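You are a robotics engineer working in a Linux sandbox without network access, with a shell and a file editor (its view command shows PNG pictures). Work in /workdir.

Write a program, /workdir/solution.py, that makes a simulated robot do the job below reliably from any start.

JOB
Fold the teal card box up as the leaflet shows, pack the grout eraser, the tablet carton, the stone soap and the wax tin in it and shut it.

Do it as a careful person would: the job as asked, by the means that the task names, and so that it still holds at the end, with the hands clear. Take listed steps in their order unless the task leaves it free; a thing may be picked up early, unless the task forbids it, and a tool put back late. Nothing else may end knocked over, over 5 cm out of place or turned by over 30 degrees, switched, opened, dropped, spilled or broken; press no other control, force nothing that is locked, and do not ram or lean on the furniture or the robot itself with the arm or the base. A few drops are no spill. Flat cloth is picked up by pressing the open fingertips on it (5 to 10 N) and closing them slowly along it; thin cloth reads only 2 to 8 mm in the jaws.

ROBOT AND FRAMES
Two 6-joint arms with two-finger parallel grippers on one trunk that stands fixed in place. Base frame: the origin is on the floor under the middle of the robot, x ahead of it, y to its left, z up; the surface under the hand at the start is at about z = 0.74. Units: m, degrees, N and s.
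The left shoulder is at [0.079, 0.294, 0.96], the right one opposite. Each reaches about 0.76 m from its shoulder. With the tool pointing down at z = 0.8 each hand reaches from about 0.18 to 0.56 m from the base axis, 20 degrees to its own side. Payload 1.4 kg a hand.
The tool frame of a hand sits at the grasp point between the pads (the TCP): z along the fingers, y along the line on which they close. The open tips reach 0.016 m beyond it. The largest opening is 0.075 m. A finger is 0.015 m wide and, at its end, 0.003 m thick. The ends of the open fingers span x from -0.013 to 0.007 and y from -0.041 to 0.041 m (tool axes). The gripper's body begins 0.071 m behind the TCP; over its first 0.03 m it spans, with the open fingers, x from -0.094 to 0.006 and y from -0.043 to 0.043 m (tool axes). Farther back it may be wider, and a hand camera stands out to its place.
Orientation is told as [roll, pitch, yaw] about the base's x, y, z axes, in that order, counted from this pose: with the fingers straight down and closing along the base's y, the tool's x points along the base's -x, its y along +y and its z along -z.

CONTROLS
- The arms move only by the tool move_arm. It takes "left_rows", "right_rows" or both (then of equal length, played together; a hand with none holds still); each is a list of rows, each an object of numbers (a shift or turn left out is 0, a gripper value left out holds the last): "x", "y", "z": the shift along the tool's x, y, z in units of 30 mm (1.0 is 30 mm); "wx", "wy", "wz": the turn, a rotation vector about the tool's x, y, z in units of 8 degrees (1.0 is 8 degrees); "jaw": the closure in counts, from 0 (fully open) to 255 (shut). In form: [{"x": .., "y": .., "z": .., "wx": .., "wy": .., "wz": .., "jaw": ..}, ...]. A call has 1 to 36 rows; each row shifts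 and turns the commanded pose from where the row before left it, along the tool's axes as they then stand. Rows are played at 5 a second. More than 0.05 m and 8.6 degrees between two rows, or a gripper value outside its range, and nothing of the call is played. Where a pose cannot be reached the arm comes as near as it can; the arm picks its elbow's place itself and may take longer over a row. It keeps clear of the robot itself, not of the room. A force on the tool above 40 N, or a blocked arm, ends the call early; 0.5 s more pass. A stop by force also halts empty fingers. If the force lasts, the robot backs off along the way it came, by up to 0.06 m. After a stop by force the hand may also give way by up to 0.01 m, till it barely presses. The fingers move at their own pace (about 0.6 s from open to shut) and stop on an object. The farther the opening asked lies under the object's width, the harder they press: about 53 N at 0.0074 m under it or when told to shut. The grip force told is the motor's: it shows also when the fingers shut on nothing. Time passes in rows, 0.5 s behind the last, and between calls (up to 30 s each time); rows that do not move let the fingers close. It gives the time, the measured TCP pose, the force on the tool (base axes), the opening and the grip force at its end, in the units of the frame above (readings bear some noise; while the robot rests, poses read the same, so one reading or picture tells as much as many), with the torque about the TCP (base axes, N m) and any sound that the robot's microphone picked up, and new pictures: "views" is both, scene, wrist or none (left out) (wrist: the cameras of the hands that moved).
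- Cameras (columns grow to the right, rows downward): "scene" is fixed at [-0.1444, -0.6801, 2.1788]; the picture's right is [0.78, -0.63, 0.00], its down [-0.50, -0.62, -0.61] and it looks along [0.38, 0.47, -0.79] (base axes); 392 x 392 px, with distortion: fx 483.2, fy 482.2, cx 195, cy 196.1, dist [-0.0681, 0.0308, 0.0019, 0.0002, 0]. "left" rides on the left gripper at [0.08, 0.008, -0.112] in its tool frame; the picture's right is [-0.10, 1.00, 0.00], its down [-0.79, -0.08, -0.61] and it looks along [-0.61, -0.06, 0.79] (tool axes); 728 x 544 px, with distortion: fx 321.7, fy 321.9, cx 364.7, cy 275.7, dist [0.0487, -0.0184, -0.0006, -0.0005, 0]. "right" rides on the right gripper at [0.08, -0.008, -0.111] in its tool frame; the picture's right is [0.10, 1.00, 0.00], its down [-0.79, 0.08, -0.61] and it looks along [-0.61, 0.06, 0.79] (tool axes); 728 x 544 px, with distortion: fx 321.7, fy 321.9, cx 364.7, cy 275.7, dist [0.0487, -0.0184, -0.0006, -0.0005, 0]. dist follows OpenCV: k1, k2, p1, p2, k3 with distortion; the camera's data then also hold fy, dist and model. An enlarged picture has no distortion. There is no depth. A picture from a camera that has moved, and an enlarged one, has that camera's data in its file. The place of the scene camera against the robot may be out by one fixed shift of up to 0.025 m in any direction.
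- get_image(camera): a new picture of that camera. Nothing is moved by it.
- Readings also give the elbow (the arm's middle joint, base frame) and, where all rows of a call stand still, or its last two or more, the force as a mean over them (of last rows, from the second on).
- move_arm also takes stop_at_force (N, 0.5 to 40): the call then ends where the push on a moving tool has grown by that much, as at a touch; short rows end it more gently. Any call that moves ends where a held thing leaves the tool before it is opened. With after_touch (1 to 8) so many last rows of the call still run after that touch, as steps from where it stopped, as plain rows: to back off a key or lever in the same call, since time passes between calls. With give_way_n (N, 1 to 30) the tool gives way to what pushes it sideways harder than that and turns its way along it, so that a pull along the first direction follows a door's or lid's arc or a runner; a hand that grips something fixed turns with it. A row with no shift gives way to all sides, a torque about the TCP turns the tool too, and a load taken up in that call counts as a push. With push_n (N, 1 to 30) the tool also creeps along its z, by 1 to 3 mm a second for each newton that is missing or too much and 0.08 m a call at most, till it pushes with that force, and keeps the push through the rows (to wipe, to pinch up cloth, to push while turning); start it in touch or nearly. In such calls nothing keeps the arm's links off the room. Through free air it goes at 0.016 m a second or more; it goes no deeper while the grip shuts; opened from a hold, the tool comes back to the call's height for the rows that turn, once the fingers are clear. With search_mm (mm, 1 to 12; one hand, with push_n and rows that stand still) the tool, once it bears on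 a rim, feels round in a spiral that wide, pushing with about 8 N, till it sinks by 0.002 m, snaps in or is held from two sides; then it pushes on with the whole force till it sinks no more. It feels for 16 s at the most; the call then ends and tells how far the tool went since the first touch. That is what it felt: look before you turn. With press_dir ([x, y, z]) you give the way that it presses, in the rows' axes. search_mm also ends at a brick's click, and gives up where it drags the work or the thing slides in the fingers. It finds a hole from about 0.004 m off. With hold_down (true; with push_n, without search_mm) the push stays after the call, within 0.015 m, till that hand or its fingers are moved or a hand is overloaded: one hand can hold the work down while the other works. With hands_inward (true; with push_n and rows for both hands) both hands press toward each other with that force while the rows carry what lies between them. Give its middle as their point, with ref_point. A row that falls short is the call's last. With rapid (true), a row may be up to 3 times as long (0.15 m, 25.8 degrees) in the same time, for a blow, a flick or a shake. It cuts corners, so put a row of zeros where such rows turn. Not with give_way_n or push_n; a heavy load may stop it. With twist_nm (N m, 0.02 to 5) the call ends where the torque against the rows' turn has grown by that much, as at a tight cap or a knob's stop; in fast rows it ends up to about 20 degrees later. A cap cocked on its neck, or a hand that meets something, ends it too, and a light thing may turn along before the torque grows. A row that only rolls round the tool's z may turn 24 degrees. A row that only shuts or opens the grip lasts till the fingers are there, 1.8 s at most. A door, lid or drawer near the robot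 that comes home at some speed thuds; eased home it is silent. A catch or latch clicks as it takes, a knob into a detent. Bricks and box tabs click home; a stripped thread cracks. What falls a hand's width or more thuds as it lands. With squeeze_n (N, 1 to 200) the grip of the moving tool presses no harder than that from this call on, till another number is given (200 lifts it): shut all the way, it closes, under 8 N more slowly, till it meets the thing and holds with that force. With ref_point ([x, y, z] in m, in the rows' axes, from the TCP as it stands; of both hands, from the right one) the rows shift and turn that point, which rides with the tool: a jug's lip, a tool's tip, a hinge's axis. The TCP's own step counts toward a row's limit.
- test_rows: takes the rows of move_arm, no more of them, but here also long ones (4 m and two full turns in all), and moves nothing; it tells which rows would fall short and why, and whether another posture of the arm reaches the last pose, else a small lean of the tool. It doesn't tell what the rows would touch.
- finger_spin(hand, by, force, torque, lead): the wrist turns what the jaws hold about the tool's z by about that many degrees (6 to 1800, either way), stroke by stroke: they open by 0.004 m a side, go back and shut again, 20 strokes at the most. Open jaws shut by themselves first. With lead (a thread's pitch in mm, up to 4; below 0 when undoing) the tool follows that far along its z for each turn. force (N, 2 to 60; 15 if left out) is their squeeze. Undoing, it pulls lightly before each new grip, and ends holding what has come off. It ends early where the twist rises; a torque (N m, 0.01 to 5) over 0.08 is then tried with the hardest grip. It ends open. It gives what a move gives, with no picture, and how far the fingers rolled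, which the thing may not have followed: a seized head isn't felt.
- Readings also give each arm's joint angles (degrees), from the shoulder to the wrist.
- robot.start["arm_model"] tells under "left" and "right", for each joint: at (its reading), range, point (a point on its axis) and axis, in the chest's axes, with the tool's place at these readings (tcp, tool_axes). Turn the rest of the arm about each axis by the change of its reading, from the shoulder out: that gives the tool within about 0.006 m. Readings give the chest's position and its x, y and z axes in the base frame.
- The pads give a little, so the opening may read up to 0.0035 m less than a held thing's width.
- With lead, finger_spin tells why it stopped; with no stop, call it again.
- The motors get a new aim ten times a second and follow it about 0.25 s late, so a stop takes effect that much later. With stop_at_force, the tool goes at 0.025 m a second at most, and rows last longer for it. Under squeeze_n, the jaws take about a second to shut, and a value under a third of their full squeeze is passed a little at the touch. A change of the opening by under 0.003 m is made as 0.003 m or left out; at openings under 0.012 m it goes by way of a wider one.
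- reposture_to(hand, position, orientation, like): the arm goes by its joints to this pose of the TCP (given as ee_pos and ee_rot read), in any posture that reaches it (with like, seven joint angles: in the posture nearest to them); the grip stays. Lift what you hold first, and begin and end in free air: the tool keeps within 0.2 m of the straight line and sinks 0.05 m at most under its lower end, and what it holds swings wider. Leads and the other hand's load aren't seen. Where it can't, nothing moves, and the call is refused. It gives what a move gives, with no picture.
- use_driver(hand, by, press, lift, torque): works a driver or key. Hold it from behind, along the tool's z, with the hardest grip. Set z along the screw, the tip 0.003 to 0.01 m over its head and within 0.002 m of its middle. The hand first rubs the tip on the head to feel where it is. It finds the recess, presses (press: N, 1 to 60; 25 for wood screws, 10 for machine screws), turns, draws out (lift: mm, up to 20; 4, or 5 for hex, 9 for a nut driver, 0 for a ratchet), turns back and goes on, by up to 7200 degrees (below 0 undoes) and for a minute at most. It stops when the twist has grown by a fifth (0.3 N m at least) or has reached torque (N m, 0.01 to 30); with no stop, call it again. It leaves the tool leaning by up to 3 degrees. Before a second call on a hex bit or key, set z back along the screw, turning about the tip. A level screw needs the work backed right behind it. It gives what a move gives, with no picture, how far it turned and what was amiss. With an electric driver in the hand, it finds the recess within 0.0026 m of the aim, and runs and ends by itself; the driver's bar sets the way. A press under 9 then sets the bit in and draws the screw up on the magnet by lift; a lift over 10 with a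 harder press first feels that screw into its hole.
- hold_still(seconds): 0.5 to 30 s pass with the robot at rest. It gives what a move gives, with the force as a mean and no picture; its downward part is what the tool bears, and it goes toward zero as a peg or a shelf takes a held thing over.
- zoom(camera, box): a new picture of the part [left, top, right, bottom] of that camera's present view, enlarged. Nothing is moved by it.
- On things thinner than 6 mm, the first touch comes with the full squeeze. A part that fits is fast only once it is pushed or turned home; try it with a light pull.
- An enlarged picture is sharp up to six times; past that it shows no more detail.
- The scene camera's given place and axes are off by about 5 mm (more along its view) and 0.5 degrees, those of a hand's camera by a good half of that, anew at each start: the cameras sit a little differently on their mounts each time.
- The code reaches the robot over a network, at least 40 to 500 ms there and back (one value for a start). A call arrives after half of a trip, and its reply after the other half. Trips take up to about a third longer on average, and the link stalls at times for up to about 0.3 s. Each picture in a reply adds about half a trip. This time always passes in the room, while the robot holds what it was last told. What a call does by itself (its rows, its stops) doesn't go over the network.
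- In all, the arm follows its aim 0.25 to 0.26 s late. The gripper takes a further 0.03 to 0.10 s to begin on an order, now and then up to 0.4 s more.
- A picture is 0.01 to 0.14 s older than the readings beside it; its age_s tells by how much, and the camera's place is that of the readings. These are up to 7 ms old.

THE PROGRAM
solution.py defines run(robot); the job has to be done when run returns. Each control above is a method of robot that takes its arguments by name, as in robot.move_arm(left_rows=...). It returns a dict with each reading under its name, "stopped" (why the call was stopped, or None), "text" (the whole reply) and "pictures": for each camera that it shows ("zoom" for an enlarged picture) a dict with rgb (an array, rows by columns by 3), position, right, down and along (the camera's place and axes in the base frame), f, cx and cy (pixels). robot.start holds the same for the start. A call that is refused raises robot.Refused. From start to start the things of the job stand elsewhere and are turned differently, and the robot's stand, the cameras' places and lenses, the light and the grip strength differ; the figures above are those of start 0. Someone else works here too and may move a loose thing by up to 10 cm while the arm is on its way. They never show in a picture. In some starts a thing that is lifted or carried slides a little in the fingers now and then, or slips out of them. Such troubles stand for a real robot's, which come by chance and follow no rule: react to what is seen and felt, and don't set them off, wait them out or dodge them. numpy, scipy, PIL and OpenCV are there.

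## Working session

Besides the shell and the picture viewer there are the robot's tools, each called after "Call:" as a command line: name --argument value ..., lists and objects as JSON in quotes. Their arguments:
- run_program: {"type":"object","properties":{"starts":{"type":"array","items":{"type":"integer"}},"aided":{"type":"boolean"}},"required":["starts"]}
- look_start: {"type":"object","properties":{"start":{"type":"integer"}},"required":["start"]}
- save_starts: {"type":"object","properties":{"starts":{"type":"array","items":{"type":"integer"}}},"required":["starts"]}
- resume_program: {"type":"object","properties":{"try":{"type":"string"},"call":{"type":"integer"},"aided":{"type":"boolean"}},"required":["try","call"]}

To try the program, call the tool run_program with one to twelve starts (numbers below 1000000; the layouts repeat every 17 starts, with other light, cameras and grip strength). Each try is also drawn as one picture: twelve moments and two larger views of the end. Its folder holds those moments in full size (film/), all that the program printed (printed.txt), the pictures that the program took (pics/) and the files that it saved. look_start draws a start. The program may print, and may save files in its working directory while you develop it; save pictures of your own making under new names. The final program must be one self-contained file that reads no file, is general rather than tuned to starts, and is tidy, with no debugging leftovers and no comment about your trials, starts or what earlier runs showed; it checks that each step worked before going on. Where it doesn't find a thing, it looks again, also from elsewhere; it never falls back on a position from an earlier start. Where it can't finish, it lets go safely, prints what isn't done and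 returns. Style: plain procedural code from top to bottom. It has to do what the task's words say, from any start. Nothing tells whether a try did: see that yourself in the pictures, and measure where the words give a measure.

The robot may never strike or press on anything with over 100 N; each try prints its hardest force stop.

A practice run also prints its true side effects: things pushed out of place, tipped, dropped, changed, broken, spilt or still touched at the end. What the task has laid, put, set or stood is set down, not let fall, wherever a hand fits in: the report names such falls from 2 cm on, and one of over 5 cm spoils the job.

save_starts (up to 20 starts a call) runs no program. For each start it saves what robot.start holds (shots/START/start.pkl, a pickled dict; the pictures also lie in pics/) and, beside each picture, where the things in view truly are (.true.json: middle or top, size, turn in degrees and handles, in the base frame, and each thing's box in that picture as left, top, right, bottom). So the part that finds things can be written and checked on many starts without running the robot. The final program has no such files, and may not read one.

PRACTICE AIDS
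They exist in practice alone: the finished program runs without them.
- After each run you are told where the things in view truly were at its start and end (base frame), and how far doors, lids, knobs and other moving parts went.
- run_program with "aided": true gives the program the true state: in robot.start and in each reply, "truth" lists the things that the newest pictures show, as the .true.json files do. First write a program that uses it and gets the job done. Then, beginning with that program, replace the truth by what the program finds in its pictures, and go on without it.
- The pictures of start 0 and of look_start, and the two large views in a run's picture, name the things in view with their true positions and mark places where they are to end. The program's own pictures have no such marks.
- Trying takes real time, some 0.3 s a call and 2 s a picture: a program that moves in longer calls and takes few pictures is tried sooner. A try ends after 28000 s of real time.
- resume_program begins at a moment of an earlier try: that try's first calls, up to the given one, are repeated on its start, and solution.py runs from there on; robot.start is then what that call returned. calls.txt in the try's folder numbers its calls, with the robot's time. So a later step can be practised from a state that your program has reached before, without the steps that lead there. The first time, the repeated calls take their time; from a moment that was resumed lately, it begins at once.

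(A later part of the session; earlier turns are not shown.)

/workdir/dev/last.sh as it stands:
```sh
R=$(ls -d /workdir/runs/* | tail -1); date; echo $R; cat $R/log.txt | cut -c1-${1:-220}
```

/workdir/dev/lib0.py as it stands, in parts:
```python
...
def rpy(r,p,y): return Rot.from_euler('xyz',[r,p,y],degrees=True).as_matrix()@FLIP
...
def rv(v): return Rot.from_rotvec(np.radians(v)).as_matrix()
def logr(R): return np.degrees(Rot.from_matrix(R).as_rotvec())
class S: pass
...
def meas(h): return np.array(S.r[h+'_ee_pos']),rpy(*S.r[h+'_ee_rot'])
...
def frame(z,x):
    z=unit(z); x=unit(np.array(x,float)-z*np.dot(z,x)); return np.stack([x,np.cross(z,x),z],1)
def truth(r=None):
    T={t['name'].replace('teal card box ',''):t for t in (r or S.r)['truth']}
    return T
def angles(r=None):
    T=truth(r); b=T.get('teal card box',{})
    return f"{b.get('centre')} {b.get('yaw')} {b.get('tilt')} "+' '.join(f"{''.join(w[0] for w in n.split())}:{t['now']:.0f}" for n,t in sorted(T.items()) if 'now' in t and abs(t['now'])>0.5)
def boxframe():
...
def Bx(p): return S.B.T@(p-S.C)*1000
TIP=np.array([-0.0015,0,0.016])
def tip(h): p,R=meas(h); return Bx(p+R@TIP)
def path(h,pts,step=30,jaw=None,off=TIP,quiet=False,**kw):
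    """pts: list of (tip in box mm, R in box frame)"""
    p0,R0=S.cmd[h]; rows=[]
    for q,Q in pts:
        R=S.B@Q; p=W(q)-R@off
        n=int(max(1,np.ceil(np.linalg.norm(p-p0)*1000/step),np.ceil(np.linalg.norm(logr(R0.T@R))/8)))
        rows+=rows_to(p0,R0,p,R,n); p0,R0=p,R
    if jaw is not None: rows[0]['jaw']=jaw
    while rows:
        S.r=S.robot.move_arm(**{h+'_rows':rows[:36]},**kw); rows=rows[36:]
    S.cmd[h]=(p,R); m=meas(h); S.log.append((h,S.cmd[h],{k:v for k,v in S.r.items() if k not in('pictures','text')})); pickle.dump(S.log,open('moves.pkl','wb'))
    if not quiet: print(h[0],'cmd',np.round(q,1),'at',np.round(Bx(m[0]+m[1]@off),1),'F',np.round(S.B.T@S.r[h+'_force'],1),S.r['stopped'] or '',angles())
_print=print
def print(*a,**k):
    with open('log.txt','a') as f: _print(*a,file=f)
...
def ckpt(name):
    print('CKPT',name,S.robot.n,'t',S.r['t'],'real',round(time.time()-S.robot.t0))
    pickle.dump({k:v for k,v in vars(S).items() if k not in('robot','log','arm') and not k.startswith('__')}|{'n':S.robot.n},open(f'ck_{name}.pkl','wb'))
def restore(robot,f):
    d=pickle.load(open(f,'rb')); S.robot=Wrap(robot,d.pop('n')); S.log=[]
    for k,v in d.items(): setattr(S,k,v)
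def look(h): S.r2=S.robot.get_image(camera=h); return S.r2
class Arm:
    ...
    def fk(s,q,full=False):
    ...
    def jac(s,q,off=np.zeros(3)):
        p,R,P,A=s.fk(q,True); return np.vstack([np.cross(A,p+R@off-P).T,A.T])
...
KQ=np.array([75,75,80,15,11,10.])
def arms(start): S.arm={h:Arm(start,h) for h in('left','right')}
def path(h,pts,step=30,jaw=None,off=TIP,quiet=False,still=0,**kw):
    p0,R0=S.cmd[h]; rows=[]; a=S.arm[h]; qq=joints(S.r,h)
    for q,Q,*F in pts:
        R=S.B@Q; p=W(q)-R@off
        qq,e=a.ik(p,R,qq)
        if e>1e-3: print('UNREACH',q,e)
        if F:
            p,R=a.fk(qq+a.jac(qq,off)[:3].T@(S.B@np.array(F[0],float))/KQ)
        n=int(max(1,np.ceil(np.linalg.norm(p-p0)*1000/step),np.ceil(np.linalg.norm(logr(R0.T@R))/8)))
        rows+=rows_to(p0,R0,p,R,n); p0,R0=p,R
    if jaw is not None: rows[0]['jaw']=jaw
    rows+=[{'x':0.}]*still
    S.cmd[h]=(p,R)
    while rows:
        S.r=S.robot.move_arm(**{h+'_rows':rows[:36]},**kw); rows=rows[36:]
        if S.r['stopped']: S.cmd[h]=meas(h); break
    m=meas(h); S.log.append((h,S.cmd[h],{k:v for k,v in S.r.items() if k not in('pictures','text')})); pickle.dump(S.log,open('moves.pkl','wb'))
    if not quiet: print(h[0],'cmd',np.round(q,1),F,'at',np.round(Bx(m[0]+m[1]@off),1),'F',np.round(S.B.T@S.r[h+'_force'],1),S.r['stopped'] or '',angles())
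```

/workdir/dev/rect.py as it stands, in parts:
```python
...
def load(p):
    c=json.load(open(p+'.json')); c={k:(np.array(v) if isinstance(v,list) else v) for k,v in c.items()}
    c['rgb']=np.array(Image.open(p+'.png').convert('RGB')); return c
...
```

```bash
cd /workdir && sh dev/last.sh
```

```text
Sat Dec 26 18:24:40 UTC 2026
/workdir/runs/010_start6
l cmd [-28   3   4] [[0, 0, -15]] at [-28.2   3.9   3.1] F [-0.6 -1.3 14.6]  [0.367, -0.004, 0.741] -111.0 0 
shut12 [-0.9806  0.      0.1961]
r cmd [129   0   1] [[0, 0, -4]] at [134.8  -1.6   1.2] F [ 1.6 -1.1  4.9]  [0.367, -0.004, 0.741] -111.0 0 
r cmd [126   0   1] [[-9, 0, -5]] at [124.    0.3   2.1] F [ 8.5 -1.5  2.5]  [0.367, -0.004, 0.741] -111.0 0 
r cmd [124.   0.   1.] [[-10, 0, 0]] at [122.8   0.2   3.4] F [ 9.1 -0.7  0. ]  [0.367, -0.004, 0.741] -111.0 0 rs:1
r cmd [124.   0.   5.] [[-10, 0, 0]] at [122.6   0.6   4.6] F [ 8.9  1.3 -1.3]  [0.368, -0.004, 0.741] -111.0 0 rs:2
r cmd [124.   0.   9.] [[-10, 0, 0]] at [122.7   0.5   6.2] F [ 7.5  0.6 -2.9]  [0.368, -0.004, 0.741] -111.0 0 rs:4
r cmd [123.   0.  13.] [[-5, 0, 0]] at [98.5  7.1 20. ] F [ 0.3  0.4 -0.7]  [0.368, -0.004, 0.741] -111.0 0 
r cmd [121.   0.  18.] [[-5, 0, 0]] at [98.5  6.  22.8] F [ 0.8 -0.4 -0.6]  [0.368, -0.004, 0.741] -111.0 0 
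r cmd [118.   0.  23.] [[-5, 0, 0]] at [96.   6.3 27.9] F [ 0.3  0.6 -1.4]  [0.368, -0.004, 0.741] -111.0 0 
open25 [-0.9119  0.      0.4104]
r cmd [129   0   1] [[0, 0, -4]] at [132.   -0.2   2. ] F [2.5 0.3 7.5]  [0.368, -0.004, 0.741] -111.0 0 
r cmd [126   0   1] [[-9, 0, -5]] at [122.9   2.    3.6] F [ 7.2 -1.8  3.5]  [0.368, -0.004, 0.741] -111.0 0 
r cmd [123.   0.   1.] [[-10, 0, 0]] at [121.8   2.1   4.6] F [10.8 -1.3  0.5]  [0.368, -0.003, 0.741] -112.0 0 rs:1
r cmd [123.   0.   5.] [[-10, 0, 0]] at [121.6   2.1   5.4] F [ 8.1  0.4 -0.5]  [0.368, -0.003, 0.741] -112.0 0 rs:2
r cmd [123.   0.   9.] [[-10, 0, 0]] at [121.4   2.3   6.9] F [ 7.5  0.6 -2.9]  [0.368, -0.003, 0.741] -112.0 0 rs:3
r cmd [122.   0.  13.] [[-5, 0, 0]] at [106.3   4.2  18.5] F [ 0.8 -1.6  0. ]  [0.368, -0.003, 0.741] -112.0 0 rs:1
r cmd [120.   0.  18.] [[-5, 0, 0]] at [101.2   6.6  23.7] F [ 0.3  0.2 -1.3]  [0.368, -0.003, 0.741] -112.0 0 rs:1
r cmd [117.   0.  23.] [[-5, 0, 0]] at [97.7  5.7 29. ] F [ 0.1  0.3 -1.6]  [0.368, -0.003, 0.741] -112.0 0 rs:1
CKPT b 19 t 31.9 real 68
r cmd [104   0  22] [] at [103.2   0.9  23.9] F [ 1.1 -0.   0.7]  [0.368, -0.003, 0.741] -112.0 0 rs:1
r cmd [134   0  22] [] at [132.9  -0.   19.2] F [-1.2  0.2 -0.9]  [0.368, -0.003, 0.741] -112.0 0 rs:1
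r cmd [88  0 25] [] at [87.6  0.6 26.5] F [ 1.3 -1.2  1.1]  [0.368, -0.003, 0.741] -112.0 0 rs:1
r cmd [118   0  25] [] at [117.8  -1.5  21.7] F [-1.3  0.8 -0.8]  [0.368, -0.003, 0.741] -112.0 0 rs:1
r cmd [76  0 25] [] at [76.1  0.3 26.3] F [ 1.3 -0.5  0.3]  [0.368, -0.003, 0.741] -112.0 0 rs:1
r cmd [106   0  25] [] at [105.   -0.4  22.1] F [-2.4  1.5 -0.9]  [0.368, -0.003, 0.741] -112.0 0 rs:1
r cmd [64  0 22] [] at [64.2  1.3 24.7] F [ 0.7 -0.2  0.7]  [0.368, -0.003, 0.741] -112.0 0 rs:1
r cmd [94  0 22] [] at [93.7 -1.  18.7] F [-1.5  0.9 -1. ]  [0.368, -0.003, 0.741] -112.0 0 rs:1
[0.368, -0.003, 0.741] -112.0 0 rs:1
CKPT c 30 t 50.1 real 118
```

```bash
cd /workdir && sed -i "s/{t\['now'\]:.0f}/{t['now']:.1f}/" dev/lib0.py && cat > dev/e8.py <<'E'
def rs(): return truth()['right side']['now']
def run(robot):
    restore(robot,'/workdir/runs/007_start6/ck_a.pkl'); arms(pickle.load(open('/workdir/shots/6/start.pkl','rb')))
    path('left',[([-28,3,4],frame([0.35,0,-1],[0,-1,0]),[0,0,-18])])
    Q=frame([-0.1,0,-1],[0,-1,0])
    path('right',[([129,0,15],Q),([129,0,1],Q,[0,0,-4])],jaw=255,step=10)
    path('right',[([126,0,1],Q,[-9,0,-5])],step=10)
    x0=tip('right')[0]-1
    for a in [0,5,10,15,22,30,40]:
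        u=np.array([np.cos(np.radians(a)),0,np.sin(np.radians(a))]); n=np.array([-u[2],0,u[0]])
        path('right',[(np.array([x0-46,0,2])+46*u,Q,np.round(-10*u+(3 if a else 1)*n,1))],step=4,still=2)
        if a>0 and rs()<1.5: return
    ckpt('b')
    t=tip('right')
    path('right',[(t,Q),(t+[25,0,5],Q)],step=10)
    S.r=S.robot.hold_still(seconds=2); print(angles())
    look('right')
    Q=frame([-0.6,0,-1],[0,-1,0])
    path('right',[([140,0,20],Q),([135,0,4],Q)],step=10)
    for x,z in [(110,8),(95,18),(80,25),(65,25),(55,20)]:
        path('right',[([x+10,0,z],Q),([x,0,z],Q)],step=8,still=2)
        path('right',[([x+30,0,max(z-10,4)],Q)],step=15)
    look('right')
    S.r=S.robot.hold_still(seconds=2); print(angles())
    ckpt('c')
E
cat dev/lib0.py dev/e8.py > solution.py
```

```text
(no output)
```

Call:
resume_program --try "runs/007_start6" --call 2 --aided true

```text
start 6: the program ran to its end; ended at 18 s after 7 calls; force stops 0; side effects: box is still touched; picture: runs/011_start6/film.png
truly, at the start (base frame, m): teal card box middle [0.367, -0.004, 0.741], turned -111.0 degrees; grout eraser middle [0.466, -0.254, 0.753], turned -9.0 degrees; teal card box inside top [0.369, -0.005, 0.743], turned -111.0 degrees; tablet carton middle [0.553, -0.34, 0.753], turned -9.0 degrees; stone soap middle [0.565, -0.269, 0.753], turned -9.0 degrees; wax tin middle [0.455, -0.325, 0.753], turned -99.0 degrees; teal card box wall top middle [0.26, 0.038, 0.741], turned to -0.0 degrees (shut 90.0, open 0.0); teal card box front wall middle [0.284, 0.028, 0.741], turned to -0.0 degrees (shut 90.0, open 0.0); teal card box inner wall middle [0.237, 0.047, 0.741], turned to 0.0 degrees (shut 90.0, open 0.0); teal card box right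 front ear middle [0.242, -0.072, 0.741], turned to -0.0 degrees (shut 90.0, open 0.0); teal card box left front ear middle [0.322, 0.131, 0.741], turned to -0.0 degrees (shut 90.0, open 0.0); teal card box right side middle [0.328, -0.106, 0.741], turned to 0.0 degrees (shut 90.0, open 0.0); teal card box left side middle [0.407, 0.097, 0.741], turned to 0.0 degrees (shut 90.0, open 0.0); teal card box back wall middle [0.451, -0.037, 0.741], turned to -0.0 degrees (shut 90.0, open 0.0); grey goods tray middle [0.51, -0.297, 0.746], turned -99.0 degrees; teal card box right back ear middle [0.41, -0.138, 0.741], turned to 0.0 degrees (shut 90.0, open 0.0)
truly, at the end (base frame, m): teal card box middle [0.368, -0.002, 0.741], turned -112.0 degrees; grout eraser middle [0.466, -0.254, 0.753], turned -9.0 degrees; teal card box inside top [0.369, -0.003, 0.743], turned -112.0 degrees; tablet carton middle [0.553, -0.34, 0.753], turned -9.0 degrees; stone soap middle [0.565, -0.269, 0.753], turned -9.0 degrees; wax tin middle [0.455, -0.325, 0.753], turned -99.0 degrees; teal card box right side middle [0.327, -0.104, 0.741], turned to 0.0 degrees (shut 90.0, open 0.0); teal card box left side middle [0.408, 0.099, 0.741], turned to 0.1 degrees (shut 90.0, open 0.0); teal card box right back ear middle [0.41, -0.136, 0.741], turned to 0.0 degrees (shut 90.0, open 0.0); teal card box back wall middle [0.451, -0.035, 0.741], turned to 0.1 degrees (shut 90.0, open 0.0); teal card box front wall middle [0.285, 0.031, 0.741], turned to 0.0 degrees (shut 90.0, open 0.0); teal card box right front ear middle [0.242, -0.069, 0.742], turned to -0.0 degrees (shut 90.0, open 0.0); teal card box left back ear middle [0.49, 0.066, 0.742], turned to 0.1 degrees (shut 90.0, open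 0.0); teal card box wall top middle [0.261, 0.04, 0.742], turned to -0.0 degrees (shut 90.0, open 0.0); teal card box left front ear middle [0.323, 0.133, 0.742], turned to 0.0 degrees (shut 90.0, open 0.0); teal card box inner wall middle [0.237, 0.05, 0.742], turned to -0.0 degrees (shut 90.0, open 0.0)
truly, parts that move: teal card box wall top turns from 90 (shut) to 0 (open) degrees: -0 at the start, -0 to -0 on the way, -0 at the end; teal card box front wall turns from 90 (shut) to 0 (open) degrees: -0 at the start, -0 to -0 on the way, 0 at the end; teal card box inner wall turns from 90 (shut) to 0 (open) degrees: 0 at the start, 0 to 0 on the way, -0 at the end; teal card box right front ear turns from 90 (shut) to 0 (open) degrees: -0 at the start, -0 to -0 on the way, -0 at the end; teal card box left front ear turns from 90 (shut) to 0 (open) degrees: -0 at the start, -0 to -0 on the way, 0 at the end; teal card box right side turns from 90 (shut) to 0 (open) degrees: 0 at the start, 0 to 7.7 on the way, 0 at the end; teal card box left side turns from 90 (shut) to 0 (open) degrees: 0 at the start, 0 to 0.1 on the way, 0.1 at the end; teal card box back wall turns from 90 (shut) to 0 (open) degrees: -0 at the start, -0 to 0.1 on the way, 0.1 at the end
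```

```bash
cd /workdir && sh dev/last.sh
```

```text
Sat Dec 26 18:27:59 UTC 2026
/workdir/runs/011_start6
l cmd [-28   3   4] [[0, 0, -18]] at [-28.9   4.    2.7] F [-0.4 -3.1 17.9]  [0.367, -0.004, 0.741] -111.0 0 
r cmd [129   0   1] [[0, 0, -4]] at [132.8   0.8   0.8] F [0.7 0.1 4.6]  [0.367, -0.004, 0.741] -111.0 0 
r cmd [126   0   1] [[-9, 0, -5]] at [123.6   1.9   2. ] F [ 8.4 -1.3  0.7]  [0.367, -0.004, 0.741] -111.0 0 
r cmd [122.6   0.    2. ] [array([-10.,   0.,   1.])] at [121.1   1.1   4.8] F [10.   0.3 -0.5]  [0.368, -0.003, 0.741] -112.0 0 rs:2.9
r cmd [122.4   0.    6. ] [array([-10.2,   0. ,   2.1])] at [120.8   0.9   6.2] F [ 8.7  1.4 -2.4]  [0.368, -0.002, 0.741] -112.0 0 rs:4.4
r cmd [121.9   0.   10. ] [array([-10.4,   0. ,   1.2])] at [120.4   1.1   8.8] F [ 8.7  0.7 -1.2]  [0.368, -0.002, 0.741] -112.0 0 rs:7.7
r cmd [121.    0.   13.9] [array([-10.4,   0. ,   0.3])] at [69.1 11.1 29.5] F [-0.4  1.  -0.6]  [0.368, -0.002, 0.741] -112.0 0 
```

```bash
cd /workdir && cat > dev/e9.py <<'E'
def rs(): return truth()['right side']['now']
def run(robot):
    restore(robot,'/workdir/runs/007_start6/ck_a.pkl'); arms(pickle.load(open('/workdir/shots/6/start.pkl','rb')))
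    path('left',[([-28,3,4],frame([0.35,0,-1],[0,-1,0]),[0,0,-18])])
    for name,Q,jaw,off in [('open12',frame([-0.22,0,-1],[0,-1,0]),120,TIP+[0,-0.020,0]),('shut6',frame([-0.1,0,-1],[0,-1,0]),255,TIP)]:
        print(name)
        path('right',[([126,0,25],Q),([126,0,12],Q),([126,0,1],Q,[0,0,-4])],jaw=jaw,off=off,step=10)
        path('right',[([123,0,0],Q,[-9,0,-9])],step=10,off=off)
        x0=tip('right')[0]+(Q@(off-TIP))[0]*1000
        for A in [(0,4,8),(12,16,20),(25,30),(35,40)]:
            pts=[]
            for a in A:
                u=np.array([np.cos(np.radians(a)),0,np.sin(np.radians(a))]); n=np.array([-u[2],0,u[0]])
                pts.append((np.array([x0-46,0,1])+46*u,Q,np.round(-10*u+(2 if a else -3)*n,1)))
            path('right',pts,step=6,off=off)
            if rs()<1.5: break
        else: break
    else: return
    ckpt('b')
    t=tip('right')
    path('right',[(t,Q),(t+[25,0,5],Q)],step=10)
    S.r=S.robot.hold_still(seconds=2); print(angles())
    look('right')
    Q=frame([-0.6,0,-1],[0,-1,0])
    path('right',[([140,0,20],Q),([135,0,4],Q)],step=10,jaw=255)
    for x,z in [(110,8),(95,18),(80,25),(65,25),(55,20)]:
        path('right',[([x+10,0,z],Q),([x,0,z],Q)],step=8,still=2)
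        path('right',[([x+30,0,max(z-10,4)],Q)],step=15)
    look('right')
    S.r=S.robot.hold_still(seconds=2); print(angles())
    ckpt('c')
E
cat dev/lib0.py dev/e9.py > solution.py
```

```text
(no output)
```

Call:
resume_program --try "runs/007_start6" --call 2 --aided true

```text
start 6: the program ran to its end; ended at 25 s after 10 calls; force stops 0; side effects: box is still touched; picture: runs/012_start6/film.png
truly, at the start (base frame, m): teal card box middle [0.367, -0.004, 0.741], turned -111.0 degrees; grout eraser middle [0.466, -0.254, 0.753], turned -9.0 degrees; teal card box inside top [0.369, -0.005, 0.743], turned -111.0 degrees; tablet carton middle [0.553, -0.34, 0.753], turned -9.0 degrees; stone soap middle [0.565, -0.269, 0.753], turned -9.0 degrees; wax tin middle [0.455, -0.325, 0.753], turned -99.0 degrees; teal card box wall top middle [0.26, 0.038, 0.741], turned to -0.0 degrees (shut 90.0, open 0.0); teal card box front wall middle [0.284, 0.028, 0.741], turned to -0.0 degrees (shut 90.0, open 0.0); teal card box inner wall middle [0.237, 0.047, 0.741], turned to 0.0 degrees (shut 90.0, open 0.0); teal card box right front ear middle [0.242, -0.072, 0.741], turned to -0.0 degrees (shut 90.0, open 0.0); teal card box left front ear middle [0.322, 0.131, 0.741], turned to -0.0 degrees (shut 90.0, open 0.0); teal card box right side middle [0.328, -0.106, 0.741], turned to 0.0 degrees (shut 90.0, open 0.0); teal card box left side middle [0.407, 0.097, 0.741], turned to 0.0 degrees (shut 90.0, open 0.0); teal card box back wall middle [0.451, -0.037, 0.741], turned to -0.0 degrees (shut 90.0, open 0.0); grey goods tray middle [0.51, -0.297, 0.746], turned -99.0 degrees; teal card box right back ear middle [0.41, -0.138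, 0.741], turned to 0.0 degrees (shut 90.0, open 0.0)
truly, at the end (base frame, m): teal card box middle [0.367, -0.003, 0.741], turned -112.0 degrees; grout eraser middle [0.466, -0.254, 0.753], turned -9.0 degrees; teal card box inside top [0.369, -0.004, 0.743], turned -112.0 degrees; tablet carton middle [0.553, -0.34, 0.753], turned -9.0 degrees; stone soap middle [0.565, -0.269, 0.753], turned -9.0 degrees; wax tin middle [0.455, -0.325, 0.753], turned -99.0 degrees; teal card box right side middle [0.327, -0.105, 0.742], turned to 0.0 degrees (shut 90.0, open 0.0); teal card box left side middle [0.408, 0.098, 0.741], turned to 0.1 degrees (shut 90.0, open 0.0); teal card box right back ear middle [0.41, -0.137, 0.742], turned to 0.1 degrees (shut 90.0, open 0.0); teal card box back wall middle [0.45, -0.036, 0.741], turned to 0.1 degrees (shut 90.0, open 0.0); teal card box front wall middle [0.284, 0.03, 0.741], turned to 0.0 degrees (shut 90.0, open 0.0); teal card box right front ear middle [0.242, -0.07, 0.742], turned to 0.0 degrees (shut 90.0, open 0.0); teal card box left back ear middle [0.49, 0.065, 0.742], turned to 0.1 degrees (shut 90.0, open 0.0); teal card box wall top middle [0.26, 0.039, 0.742], turned to -0.0 degrees (shut 90.0, open 0.0); teal card box left front ear middle [0.322, 0.132, 0.742], turned to 0.0 degrees (shut 90.0, open 0.0); teal card box inner wall middle [0.237, 0.049, 0.742], turned to -0.0 degrees (shut 90.0, open 0.0)
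truly, parts that move: teal card box wall top turns from 90 (shut) to 0 (open) degrees: -0 at the start, -0 to -0 on the way, -0 at the end; teal card box front wall turns from 90 (shut) to 0 (open) degrees: -0 at the start, -0 to -0 on the way, 0 at the end; teal card box inner wall turns from 90 (shut) to 0 (open) degrees: 0 at the start, 0 to 0 on the way, -0 at the end; teal card box right front ear turns from 90 (shut) to 0 (open) degrees: -0 at the start, -0 to -0 on the way, 0 at the end; teal card box left front ear turns from 90 (shut) to 0 (open) degrees: -0 at the start, -0 to -0 on the way, 0 at the end; teal card box right side turns from 90 (shut) to 0 (open) degrees: 0 at the start, 0 to 9 on the way, 0 at the end; teal card box left side turns from 90 (shut) to 0 (open) degrees: 0 at the start, 0 to 0.1 on the way, 0.1 at the end; teal card box back wall turns from 90 (shut) to 0 (open) degrees: -0 at the start, -0 to 0.1 on the way, 0.1 at the end
```

```bash
cd /workdir && sh dev/last.sh
```

```text
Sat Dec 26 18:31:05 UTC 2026
/workdir/runs/012_start6
l cmd [-28   3   4] [[0, 0, -18]] at [-28.7   3.8   2.7] F [-0.2 -2.4 17.9]  [0.367, -0.004, 0.741] -111.0 0 
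open12
r cmd [126   0   1] [[0, 0, -4]] at [128.9   1.1   1.2] F [ 1.1 -0.2  5.8]  [0.367, -0.004, 0.741] -111.0 0 
r cmd [123   0   0] [[-9, 0, -9]] at [121.    1.7   1.8] F [ 8.5 -0.8  6.2]  [0.367, -0.004, 0.741] -111.0 0 
r cmd [120.6   0.    7.4] [array([-10.2,   0. ,   0.6])] at [119.6   2.    5.4] F [ 8.1  0.6 -1.9]  [0.367, -0.004, 0.741] -111.0 0 rs:2.5
r cmd [118.2   0.   16.7] [array([-10.1,   0. ,  -1.5])] at [118.8   1.4  10.3] F [ 7.4  0.6 -3. ]  [0.367, -0.003, 0.741] -112.0 0 rs:9.0
r cmd [114.9   0.   24. ] [array([-9.7,  0. , -3.3])] at [77.4  7.  27.7] F [-1.7  0.1 -1.9]  [0.367, -0.003, 0.741] -112.0 0 
shut6
r cmd [126   0   1] [[0, 0, -4]] at [126.9  -1.1   0.9] F [-0.3  1.3  5.5]  [0.367, -0.003, 0.741] -112.0 0 
r cmd [123   0   0] [[-9, 0, -9]] at [123.   -1.5   1.1] F [ 9.6 -1.3  5.7]  [0.367, -0.003, 0.741] -112.0 0 
r cmd [122.5   0.    7.4] [array([-10.2,   0. ,   0.6])] at [121.7  -0.6   5.3] F [ 8.2  0.1 -2.3]  [0.367, -0.003, 0.741] -112.0 0 rs:3.3
r cmd [120.2   0.   16.7] [array([-10.1,   0. ,  -1.5])] at [114.9  -1.   11.6] F [ 2.  -0.6 -3.7]  [0.367, -0.003, 0.741] -112.0 0 
```

```bash
cd /workdir && cat > dev/e10.py <<'E'
def rs(): return truth()['right side']['now']
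def run(robot):
    restore(robot,'/workdir/runs/007_start6/ck_a.pkl'); arms(pickle.load(open('/workdir/shots/6/start.pkl','rb')))
    path('left',[([-28,3,4],frame([0.35,0,-1],[0,-1,0]),[4,0,-28])])
    for name,Q,jaw,off in [('open12',frame([-0.22,0,-1],[0,-1,0]),120,TIP+[0,-0.020,0])]:
        print(name)
        path('right',[([126,0,25],Q),([126,0,12],Q),([126,0,1],Q,[0,0,-4])],jaw=jaw,off=off,step=10)
        path('right',[([122,0,0],Q,[-9,0,-9]),([120,0,0],Q,[-17,0,-7])],step=10,off=off)
        x0=tip('right')[0]+(Q@(off-TIP))[0]*1000
        for k in range(12):
            a=rs(); b=a+9
            u=np.array([np.cos(np.radians(a+4)),0,np.sin(np.radians(a+4))]); n=np.array([-u[2],0,u[0]])
            v=np.array([np.cos(np.radians(b)),0,np.sin(np.radians(b))])
            path('right',[(np.array([x0-46,0,3])+46*v,Q,np.round(-(18 if a<25 else 13)*u+3.5*n,1))],step=4,off=off)
            if (k>1 and rs()<1.5) or rs()>45: break
    if rs()<5: return
    ckpt('b')
    t=tip('right')
    path('right',[(t,Q),(t+[25,0,5],Q)],step=10)
    S.r=S.robot.hold_still(seconds=2); print(angles())
    look('right')
    Q=frame([-0.6,0,-1],[0,-1,0])
    path('right',[([140,0,20],Q),([135,0,4],Q)],step=10,jaw=255)
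    for x,z in [(110,8),(95,18),(80,25),(65,25),(55,20)]:
        path('right',[([x+10,0,z],Q),([x,0,z],Q)],step=8,still=2)
        path('right',[([x+30,0,max(z-10,4)],Q)],step=15)
    look('right')
    S.r=S.robot.hold_still(seconds=2); print(angles())
    ckpt('c')
E
cat dev/lib0.py dev/e10.py > solution.py
```

```text
(no output)
```

Call:
resume_program --try "runs/007_start6" --call 2 --aided true

```text
start 6: the program ran to its end; ended at 25 s after 6 calls; force stops 0; side effects: box is still touched; picture: runs/013_start6/film.png
truly, at the start (base frame, m): teal card box middle [0.367, -0.004, 0.741], turned -111.0 degrees; grout eraser middle [0.466, -0.254, 0.753], turned -9.0 degrees; teal card box inside top [0.369, -0.005, 0.743], turned -111.0 degrees; tablet carton middle [0.553, -0.34, 0.753], turned -9.0 degrees; stone soap middle [0.565, -0.269, 0.753], turned -9.0 degrees; wax tin middle [0.455, -0.325, 0.753], turned -99.0 degrees; teal card box wall top middle [0.26, 0.038, 0.741], turned to -0.0 degrees (shut 90.0, open 0.0); teal card box front wall middle [0.284, 0.028, 0.741], turned to -0.0 degrees (shut 90.0, open 0.0); teal card box inner wall middle [0.237, 0.047, 0.741], turned to 0.0 degrees (shut 90.0, open 0.0); teal card box right front ear middle [0.242, -0.072, 0.741], turned to -0.0 degrees (shut 90.0, open 0.0); teal card box left front ear middle [0.322, 0.131, 0.741], turned to -0.0 degrees (shut 90.0, open 0.0); teal card box right side middle [0.328, -0.106, 0.741], turned to 0.0 degrees (shut 90.0, open 0.0); teal card box left side middle [0.407, 0.097, 0.741], turned to 0.0 degrees (shut 90.0, open 0.0); teal card box back wall middle [0.451, -0.037, 0.741], turned to -0.0 degrees (shut 90.0, open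 0.0); grey goods tray middle [0.51, -0.297, 0.746], turned -99.0 degrees; teal card box right back ear middle [0.41, -0.138, 0.741], turned to 0.0 degrees (shut 90.0, open 0.0)
truly, at the end (base frame, m): teal card box middle [0.367, -0.004, 0.741], turned -111.0 degrees; grout eraser middle [0.466, -0.254, 0.753], turned -9.0 degrees; teal card box inside top [0.369, -0.005, 0.743], turned -111.0 degrees; tablet carton middle [0.553, -0.34, 0.753], turned -9.0 degrees; stone soap middle [0.565, -0.269, 0.753], turned -9.0 degrees; wax tin middle [0.455, -0.325, 0.753], turned -99.0 degrees; teal card box left side middle [0.407, 0.097, 0.742], turned to 0.1 degrees (shut 90.0, open 0.0); teal card box back wall middle [0.45, -0.037, 0.741], turned to 0.0 degrees (shut 90.0, open 0.0); teal card box front wall middle [0.284, 0.028, 0.742], turned to 0.0 degrees (shut 90.0, open 0.0); teal card box wall top middle [0.26, 0.038, 0.742], turned to -0.0 degrees (shut 90.0, open 0.0); teal card box left back ear middle [0.49, 0.065, 0.742], turned to 0.1 degrees (shut 90.0, open 0.0); teal card box left front ear middle [0.322, 0.131, 0.742], turned to 0.0 degrees (shut 90.0, open 0.0); teal card box right side middle [0.327, -0.106, 0.742], turned to 0.0 degrees (shut 90.0, open 0.0); teal card box inner wall middle [0.236, 0.047, 0.742], turned to -0.0 degrees (shut 90.0, open 0.0); teal card box right back ear middle [0.41, -0.138, 0.742], turned to 0.1 degrees (shut 90.0, open 0.0); teal card box right front ear middle [0.242, -0.072, 0.742], turned to 0.1 degrees (shut 90.0, open 0.0)
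truly, parts that move: teal card box wall top turns from 90 (shut) to 0 (open) degrees: -0 at the start, -0 to -0 on the way, -0 at the end; teal card box front wall turns from 90 (shut) to 0 (open) degrees: -0 at the start, -0 to -0 on the way, 0 at the end; teal card box inner wall turns from 90 (shut) to 0 (open) degrees: 0 at the start, 0 to 0 on the way, -0 at the end; teal card box right front ear turns from 90 (shut) to 0 (open) degrees: -0 at the start, -0 to 0.1 on the way, 0.1 at the end; teal card box left front ear turns from 90 (shut) to 0 (open) degrees: -0 at the start, -0 to -0 on the way, 0 at the end; teal card box right side turns from 90 (shut) to 0 (open) degrees: 0 at the start, 0 to 0.1 on the way, 0 at the end; teal card box left side turns from 90 (shut) to 0 (open) degrees: 0 at the start, 0 to 0.1 on the way, 0.1 at the end; teal card box back wall turns from 90 (shut) to 0 (open) degrees: -0 at the start, -0 to 0.1 on the way, 0 at the end
```

```bash
cd /workdir && sh dev/last.sh
```

```text
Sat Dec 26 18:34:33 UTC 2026
/workdir/runs/013_start6
l cmd [-28   3   4] [[4, 0, -28]] at [-27.6   2.7   2. ] F [-4.6 -1.4 28. ]  [0.367, -0.004, 0.741] -111.0 0 
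open12
r cmd [126   0   1] [[0, 0, -4]] at [129.5   0.5   1.2] F [ 0.6 -0.2  5.2]  [0.367, -0.004, 0.741] -111.0 0 
r cmd [120   0   0] [[-17, 0, -7]] at [118.3   2.2   2.6] F [15.5 -0.4  3.9]  [0.367, -0.004, 0.741] -111.0 0 
r cmd [117.7   0.   10.3] [array([-18.2,   0. ,   2.2])] at [130.    0.2   9.6] F [0.6 0.  0.4] stopped in row 11 (right hand): the arm was blocked (hand on something outside); the commanded pose is now the measured one 
r cmd [117.7   0.   10.2] [array([-18.2,   0. ,   2.2])] at [10.2 22.3 68.9] F [-0.7  1.6 -1.6]  [0.367, -0.004, 0.741] -111.0 0 
r cmd [117.7   0.   10.2] [array([-18.2,   0. ,   2.2])] at [ 9.  23.1 69.7] F [-0.3  1.3 -0.8]  [0.367, -0.004, 0.741] -111.0 0 
```

```bash
cd /workdir && python3 - <<'E'
s=open('dev/lib0.py').read()
s=s.replace("""            p,R=a.fk(qq+a.jac(qq,off)[:3].T@(S.B@np.array(F[0],float))/KQ)""","""            tau=a.jac(qq,off)[:3].T@(S.B@np.array(F[0],float))
            if len(F)>1: tau=tau+a.jac(qq,off)[3:].T@(S.B@np.array(F[1],float))
            p,R=a.fk(qq+tau/KQ)""")
s=s.replace("'F',np.round(S.B.T@S.r[h+'_force'],1),S.r['stopped'] or '',angles())","'rot',np.round(logr(S.B.T@m[1]@Q.T),1),'F',np.round(S.B.T@S.r[h+'_force'],1),'M',np.round(S.B.T@S.r[h+'_moment'],2),'w',S.r[h+'_opening'],S.r[h+'_gripper_force'],S.r['stopped'] or '',angles())")
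s=s.replace("np.round(q,1),F,'at'","np.round(q,1),'at'")
open('dev/lib0.py','w').write(s)
E
cat > dev/e11.py <<'E'
def rs(): return truth()['right side']['now']
def run(robot):
    restore(robot,'/workdir/runs/007_start6/ck_a.pkl'); arms(pickle.load(open('/workdir/shots/6/start.pkl','rb')))
    path('left',[([-30,0,40],frame([0.35,0,-1],[0,-1,0])),([-90,-10,110],frame([0.0,0,-1],[1,-1,0]))])
    Q0=frame([0,0,-1],[0,-1,0])
    def Q(psi): return rv([0,-psi,0])@Q0
    def offA(): return TIP+[0,S.r['right_opening']/2+0.0015,0]
    path('right',[([100,0,30],Q(0))],jaw=10,still=2)
    xa=128-73.5
    path('right',[([xa,0,12],Q(-2.3)),([xa,0,3.5],Q(-2.3),[0,0,-24],[0,0.5,0])],off=offA(),step=8)
    path('right',[([xa,0,3.5],Q(-2.3),[0,0,-24],[0,0.4,0])],off=offA(),jaw=255,squeeze_n=12,still=6)
    look('right'); ckpt('pinch')
    m=meas('right'); A=Bx(m[0]+m[1]@offA()); A[1]=0; print('A',A)
    for psi in [2,6,10,15,20,28,36,44,52]:
        path('right',[(A,Q(psi),[0,0,-20],[0,-0.2,0])],off=offA(),step=4)
        if psi>8 and rs()<1.5: return
    look('right'); ckpt('b')
    path('right',[(A,Q(psi),[0,0,-5])],off=offA(),step=4,jaw=0,still=4)
    path('right',[(A+[0,0,10],Q(psi)),(A+[0,0,60],Q(psi)),([130,0,70],Q(0))],off=offA(),step=15)
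    S.r=S.robot.hold_still(seconds=2); print(angles())
    look('right')
    ckpt('c')
E
cat dev/lib0.py dev/e11.py > solution.py
```

```text
(no output)
```

Call:
resume_program --try "runs/007_start6" --call 2 --aided true

```text
start 6: the program ran to its end; ended at 21 s after 8 calls; force stops 0; side effects: none; picture: runs/014_start6/film.png
truly, at the start (base frame, m): teal card box middle [0.367, -0.004, 0.741], turned -111.0 degrees; grout eraser middle [0.466, -0.254, 0.753], turned -9.0 degrees; teal card box inside top [0.369, -0.005, 0.743], turned -111.0 degrees; tablet carton middle [0.553, -0.34, 0.753], turned -9.0 degrees; stone soap middle [0.565, -0.269, 0.753], turned -9.0 degrees; wax tin middle [0.455, -0.325, 0.753], turned -99.0 degrees; teal card box wall top middle [0.26, 0.038, 0.741], turned to -0.0 degrees (shut 90.0, open 0.0); teal card box front wall middle [0.284, 0.028, 0.741], turned to -0.0 degrees (shut 90.0, open 0.0); teal card box inner wall middle [0.237, 0.047, 0.741], turned to 0.0 degrees (shut 90.0, open 0.0); teal card box right front ear middle [0.242, -0.072, 0.741], turned to -0.0 degrees (shut 90.0, open 0.0); teal card box left front ear middle [0.322, 0.131, 0.741], turned to -0.0 degrees (shut 90.0, open 0.0); teal card box right side middle [0.328, -0.106, 0.741], turned to 0.0 degrees (shut 90.0, open 0.0); teal card box left side middle [0.407, 0.097, 0.741], turned to 0.0 degrees (shut 90.0, open 0.0); teal card box back wall middle [0.451, -0.037, 0.741], turned to -0.0 degrees (shut 90.0, open 0.0); grey goods tray middle [0.51, -0.297, 0.746], turned -99.0 degrees; teal card box right back ear middle [0.41, -0.138, 0.741], turned to 0.0 degrees (shut 90.0, open 0.0)
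truly, at the end (base frame, m): teal card box middle [0.367, -0.006, 0.741], turned -111.0 degrees; grout eraser middle [0.466, -0.254, 0.753], turned -9.0 degrees; teal card box inside top [0.368, -0.006, 0.743], turned -111.0 degrees; tablet carton middle [0.553, -0.34, 0.753], turned -9.0 degrees; stone soap middle [0.565, -0.269, 0.753], turned -9.0 degrees; wax tin middle [0.455, -0.325, 0.753], turned -99.0 degrees; teal card box right side middle [0.327, -0.107, 0.741], turned to -0.0 degrees (shut 90.0, open 0.0); teal card box right back ear middle [0.41, -0.139, 0.742], turned to 0.3 degrees (shut 90.0, open 0.0); teal card box right front ear middle [0.241, -0.074, 0.742], turned to 0.2 degrees (shut 90.0, open 0.0); teal card box back wall middle [0.45, -0.038, 0.742], turned to 0.1 degrees (shut 90.0, open 0.0); teal card box left side middle [0.406, 0.096, 0.742], turned to 0.2 degrees (shut 90.0, open 0.0); teal card box front wall middle [0.284, 0.027, 0.742], turned to 0.0 degrees (shut 90.0, open 0.0); teal card box left front ear middle [0.321, 0.129, 0.742], turned to -0.0 degrees (shut 90.0, open 0.0); teal card box wall top middle [0.259, 0.036, 0.742], turned to -0.0 degrees (shut 90.0, open 0.0); teal card box left back ear middle [0.489, 0.063, 0.742], turned to 0.1 degrees (shut 90.0, open 0.0); teal card box right lid wing middle [0.495, -0.162, 0.742], turned to 0.0 degrees (shut 90.0, open 0.0)
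truly, parts that move: teal card box wall top turns from 90 (shut) to 0 (open) degrees: -0 at the start, -0 to -0 on the way, -0 at the end; teal card box front wall turns from 90 (shut) to 0 (open) degrees: -0 at the start, -0 to -0 on the way, 0 at the end; teal card box inner wall turns from 90 (shut) to 0 (open) degrees: 0 at the start, 0 to 0 on the way, -0 at the end; teal card box right front ear turns from 90 (shut) to 0 (open) degrees: -0 at the start, -0 to 0.3 on the way, 0.2 at the end; teal card box left front ear turns from 90 (shut) to 0 (open) degrees: -0 at the start, -0 to -0 on the way, -0 at the end; teal card box right side turns from 90 (shut) to 0 (open) degrees: 0 at the start, 0 to 0.1 on the way, -0 at the end; teal card box left side turns from 90 (shut) to 0 (open) degrees: 0 at the start, 0 to 0.2 on the way, 0.2 at the end; teal card box back wall turns from 90 (shut) to 0 (open) degrees: -0 at the start, -0 to 0.1 on the way, 0.1 at the end
```

```bash
cd /workdir && sh dev/last.sh
```

```text
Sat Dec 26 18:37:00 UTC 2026
/workdir/runs/014_start6
l cmd [-90 -10 110] at [-87.3 -13.7 101.8] rot [-1.1 -0.1 -0.7] F [-0.2 -1.1 -0.8] M [ 0.03 -0.03  0.02] w 0.0 44.0  [0.367, -0.004, 0.741] -111.0 0 
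r cmd [100   0  30] at [100.6   0.2  32.2] rot [-0.2  0.6  0.1] F [ 2.4 -0.8 -0.1] M [-0.01  0.05  0.  ] w 0.072 0.0  [0.367, -0.004, 0.741] -111.0 0 
r cmd [54.5  0.   3.5] at [62.5 -1.6  1.6] rot [ 0.  -1.8  0.2] F [ 1.7  1.1 24.8] M [ 0.05  0.82 -0.04] w 0.072 0.1  [0.367, -0.004, 0.741] -111.0 0 
r cmd [54.5  0.   3.5] at [56.9 -1.4  1.4] rot [-0.5 -0.7  0.1] F [-2.2  0.2 24.4] M [0.04 0.13 0.08] w 0.0497 5.5  [0.367, -0.006, 0.741] -111.0 0 
CKPT pinch 7 t 15.5 real 19
A [68.0733  0.      1.1295]
r cmd [68.1  0.   1.1] at [63.6  2.8 10.2] rot [0.1 1.8 0.2] F [ 1.4 -0.9  0.3] M [0.01 0.08 0.  ] w 0.0468 0.2  [0.367, -0.006, 0.741] -111.0 0 
r cmd [68.1  0.   1.1] at [57.3  5.8 11.8] rot [ 0.3  3.1 -0.4] F [ 1.9 -0.3  0.3] M [-0.02  0.08  0.03] w 0.0468 0.1  [0.367, -0.006, 0.741] -111.0 0 
r cmd [68.1  0.   1.1] at [50.9  8.3 12.4] rot [ 0.5  4.6 -0.7] F [ 1.1 -0.2  0.5] M [-0.    0.03 -0.01] w 0.0468 0.1  [0.367, -0.006, 0.741] -111.0 0 
```

```bash
cd /workdir && python3 - <<'E'
import pickle
d=pickle.load(open('runs/014_start6/ck_pinch.pkl','rb'))
print([l for l in d['r']['text'].split('\n') if not l.startswith('left')])
L=pickle.load(open('runs/014_start6/moves.pkl','rb'))
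for h,c,r in L: print(h,c[0],r[h+'_ee_pos'],r['t'])
E
cat runs/014_start6/calls.txt | cut -c1-200; ls runs/014_start6/pics
```

```text
['t: 15.5', 'right_ee_pos: [0.3305, -0.0916, 0.7564]', 'right_ee_rot: [1.6, 0.5, -20.9]', 'right_force: [1.0, 2.0, 24.4]', 'right_mean force: [0.01, 0.43, 23.64]', 'right_moment: [0.11, -0.08, 0.08]', 'right_opening: 0.0497', 'right_gripper_force: 5.5', 'right_joint angles: [31.1, 37.2, 0.0, 110.1, 31.7, 88.7, 52.1]', 'right_elbow: [0.2141, -0.207, 1.17]', "right joints allow a turn about the tool's z of: [60.0, -180.0]", 'chest position: [-0.0002, 0.0, 0.9601]', 'chest axes: [[1.0, 0.0, 0.0002], [0.0, 1.0, -0.0001], [-0.0002, 0.0001, 1.0]]']
left [0.38854699 0.08299581 0.866     ] [0.3844, 0.0817, 0.8578] 8.1
right [ 0.32976283 -0.09682049  0.786     ] [0.3297, -0.0976, 0.7882] 10.1
right [ 0.30273067 -0.12855574  0.71528691] [0.3284, -0.0964, 0.7573] 13.3
right [ 0.30154498 -0.13037124  0.71508985] [0.3305, -0.0916, 0.7564] 15.5
right [ 0.30737528 -0.12527839  0.7213373 ] [0.3361, -0.0884, 0.7663] 17.9
right [ 0.31275358 -0.11771021  0.72214858] [0.3416, -0.0814, 0.769] 19.3
right [ 0.3173223  -0.11156892  0.7225475 ] [0.3464, -0.0755, 0.7707] 20.6
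1 2.5 s move_arm
2 5.5 s move_arm
3 8.1 s move_arm
4 10.1 s move_arm
5 13.3 s move_arm
6 15.5 s move_arm
7 16.3 s get_image
8 17.9 s move_arm
9 19.3 s move_arm
10 20.6 s move_arm
009_right.json
009_right.png
```

```bash
cd /workdir && cat > dev/rs.py <<'E'
exec(open('dev/lib0.py').read()); print=_print
np.set_printoptions(precision=1)
for run in ['011','012','013','014']:
    import glob
    L=pickle.load(open(glob.glob(f'runs/{run}*/moves.pkl')[0],'rb'))
    for h,(p,R),r in L:
        if h=='right': print(run,r['t'],(p-r[h+'_ee_pos'])*1000,round(np.linalg.norm(p-r[h+'_ee_pos'])*1000),round(np.linalg.norm(logr(R@rpy(*r[h+'_ee_rot']).T)),1),r[h+'_force'],r['left_force'])
E
python3 dev/rs.py
```

```text
011 8.9 [-3.6 -1.2 -6.1] 7 1.0 [-0.2, -0.7, 4.6] [-1.4, 1.8, 18.1]
011 10.9 [22.4 34.6  8.4] 42 8.3 [-4.2, -7.4, 0.7] [-1.7, -0.1, 18.4]
011 13.3 [31.5 47.1 21.1] 60 12.4 [-3.3, -9.4, -0.5] [-1.1, 1.1, 18.6]
011 15.0 [32.8 48.9 26.4] 65 13.2 [-1.8, -8.6, -2.4] [-0.2, 1.9, 18.2]
011 16.4 [32.1 48.9 26.5] 64 12.9 [-2.5, -8.4, -1.2] [-1.6, 1.3, 19.4]
011 17.8 [5.1 6.7 8.4] 12 2.0 [1.1, 0.0, -0.6] [-0.1, 1.0, 17.4]
012 9.5 [-4.6 -2.4 -6.9] 9 1.0 [-0.6, -1.0, 5.8] [-0.7, 1.3, 18.2]
012 11.3 [16.8 28.1  2.8] 33 6.9 [-3.8, -7.6, 6.2] [-0.8, -0.1, 17.7]
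012 13.7 [29.2 46.4 30.4] 63 12.5 [-2.4, -7.8, -1.9] [-0.1, 0.8, 17.8]
012 15.2 [27.5 44.2 29.8] 60 11.7 [-2.1, -7.1, -3.0] [-0.3, 1.9, 17.4]
012 16.4 [ 6.6  8.9 12.6] 17 3.4 [0.7, 1.6, -1.9] [-0.9, 1.4, 17.5]
012 19.6 [-2.9 -4.8 -6.3] 8 0.7 [1.3, -0.2, 5.5] [-0.4, 0.1, 17.6]
012 21.4 [22.3 30.7  0.8] 38 7.9 [-4.7, -8.5, 5.7] [0.1, 0.9, 18.4]
012 23.9 [33.1 47.2 25.6] 63 13.0 [-2.8, -7.7, -2.3] [-0.5, 1.3, 18.2]
012 25.3 [29. 40. 24.] 55 10.9 [-1.3, -1.6, -3.7] [-0.3, -0.7, 18.2]
013 9.7 [-3.9 -2.1 -6.9] 8 0.8 [-0.4, -0.5, 5.2] [1.1, 4.7, 28.2]
013 12.7 [40.3 66.9 31.9] 84 17.4 [-5.9, -14.3, 3.9] [1.5, 5.2, 26.6]
013 16.2 [0. 0. 0.] 0 0.0 [-0.2, -0.6, 0.4] [2.3, 0.1, 0.6]
013 23.6 [-3.3 -1.2 -2.3] 4 2.0 [1.8, 0.1, -1.6] [0.4, -0.2, 2.1]
013 24.6 [-4.4 -1.9 -3.2] 6 2.3 [1.3, -0.2, -0.8] [0.4, -0.4, 1.4]
014 10.1 [ 0.1  0.8 -2.2] 2 0.6 [-1.6, -2.0, -0.1] [0.5, -0.2, -1.1]
014 13.3 [-25.7 -32.2 -42. ] 59 8.9 [0.4, -2.0, 24.8] [-0.7, 0.8, -1.1]
014 15.5 [-29.  -38.8 -41.3] 64 10.5 [1.0, 2.0, 24.4] [-0.3, -0.5, -0.6]
014 17.9 [-28.7 -36.9 -45. ] 65 11.2 [-1.4, -1.0, 0.3] [-0.1, -1.1, -0.1]
014 19.3 [-28.8 -36.3 -46.9] 66 11.0 [-1.0, -1.7, 0.3] [-0.2, -0.4, 0.2]
014 20.6 [-29.1 -36.1 -48.2] 67 11.1 [-0.6, -0.9, 0.5] [-0.2, -0.5, 0.5]
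```

View /workdir/runs/014_start6/pics/009_right.png

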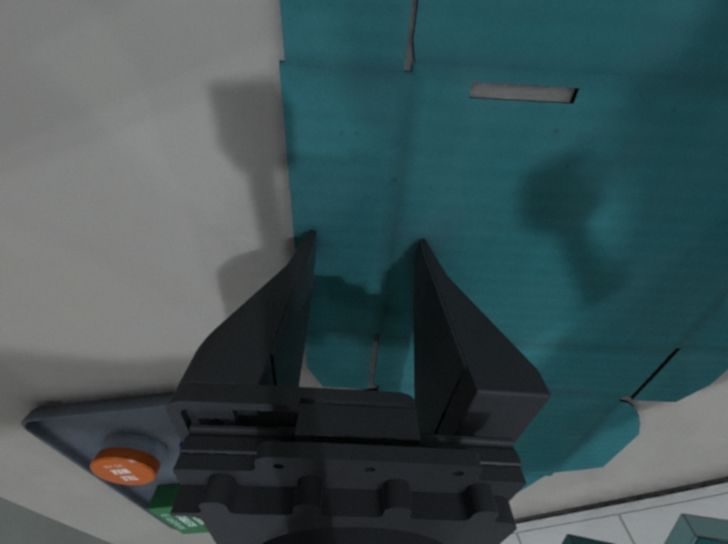

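```bash
cd /workdir && cat > dev/e12.py <<'E'
def rs(): return truth()['right side']['now']
def zero(tag,**kw):
    row={'x':0.}|({'jaw':kw.pop('jaw')} if 'jaw' in kw else {})
    S.r=S.robot.move_arm(right_rows=[row],**kw); print(tag,S.r['right_force'],round(np.linalg.norm(S.cmd['right'][0]-meas('right')[0])*1000),S.r['right_opening'])
    if np.linalg.norm(S.r['right_force'])<8: S.cmd['right']=meas('right'); return True
def run(robot):
    restore(robot,'/workdir/runs/014_start6/ck_pinch.pkl'); arms(pickle.load(open('/workdir/shots/6/start.pkl','rb')))
    Q0=frame([0,0,-1],[0,-1,0])
    def Q(psi): return rv([0,-psi,0])@Q0
    def offA(): return TIP+[0,S.r['right_opening']/2+0.0015,0]
    def offB(): return TIP-[0,S.r['right_opening']/2+0.0015,0]
    zero('first')
    for f in [15,22,30]:
        path('right',[([80,0,3],Q(0),[0,0,-f])],step=15)
        zero('z')or zero('z') or (S.robot.hold_still(seconds=1.5) and zero('after hold'))
    path('right',[([80,0,3],Q(0),[0,0,-15])],step=15)
    zero('jaw',jaw=150) or zero('after jaw')
    path('right',[([80,0,3],Q(0)),([100,0,30],Q(0))],jaw=10,still=2)
    S.cmd['right']=meas('right')
    path('right',[([129,0,12],Q(-6)),([129,0,1],Q(-6),[0,0,-4])],off=offB(),step=8)
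    m=meas('right'); B=Bx(m[0]+m[1]@offB())
    path('right',[(B+[0,0,-1.5],Q(-3),[0,0,-18],[0,-0.4,0])],off=offB(),step=8)
    ckpt('down')
    m=meas('right'); A=Bx(m[0]+m[1]@offA())+[2,0,0]; print('A',A); o=TIP+[0,0.0345,0]
    path('right',[(A,Q(-3),[0,0,-18],[0,0.3,0])]*7+[(A,Q(psi),[0,0,-20],[0,-0.2,0]) for psi in range(0,46,3)],off=o,jaw=255,squeeze_n=12,step=15)
    look('right'); ckpt('b')
E
cat dev/lib0.py dev/e12.py > solution.py
```

```text
(no output)
```

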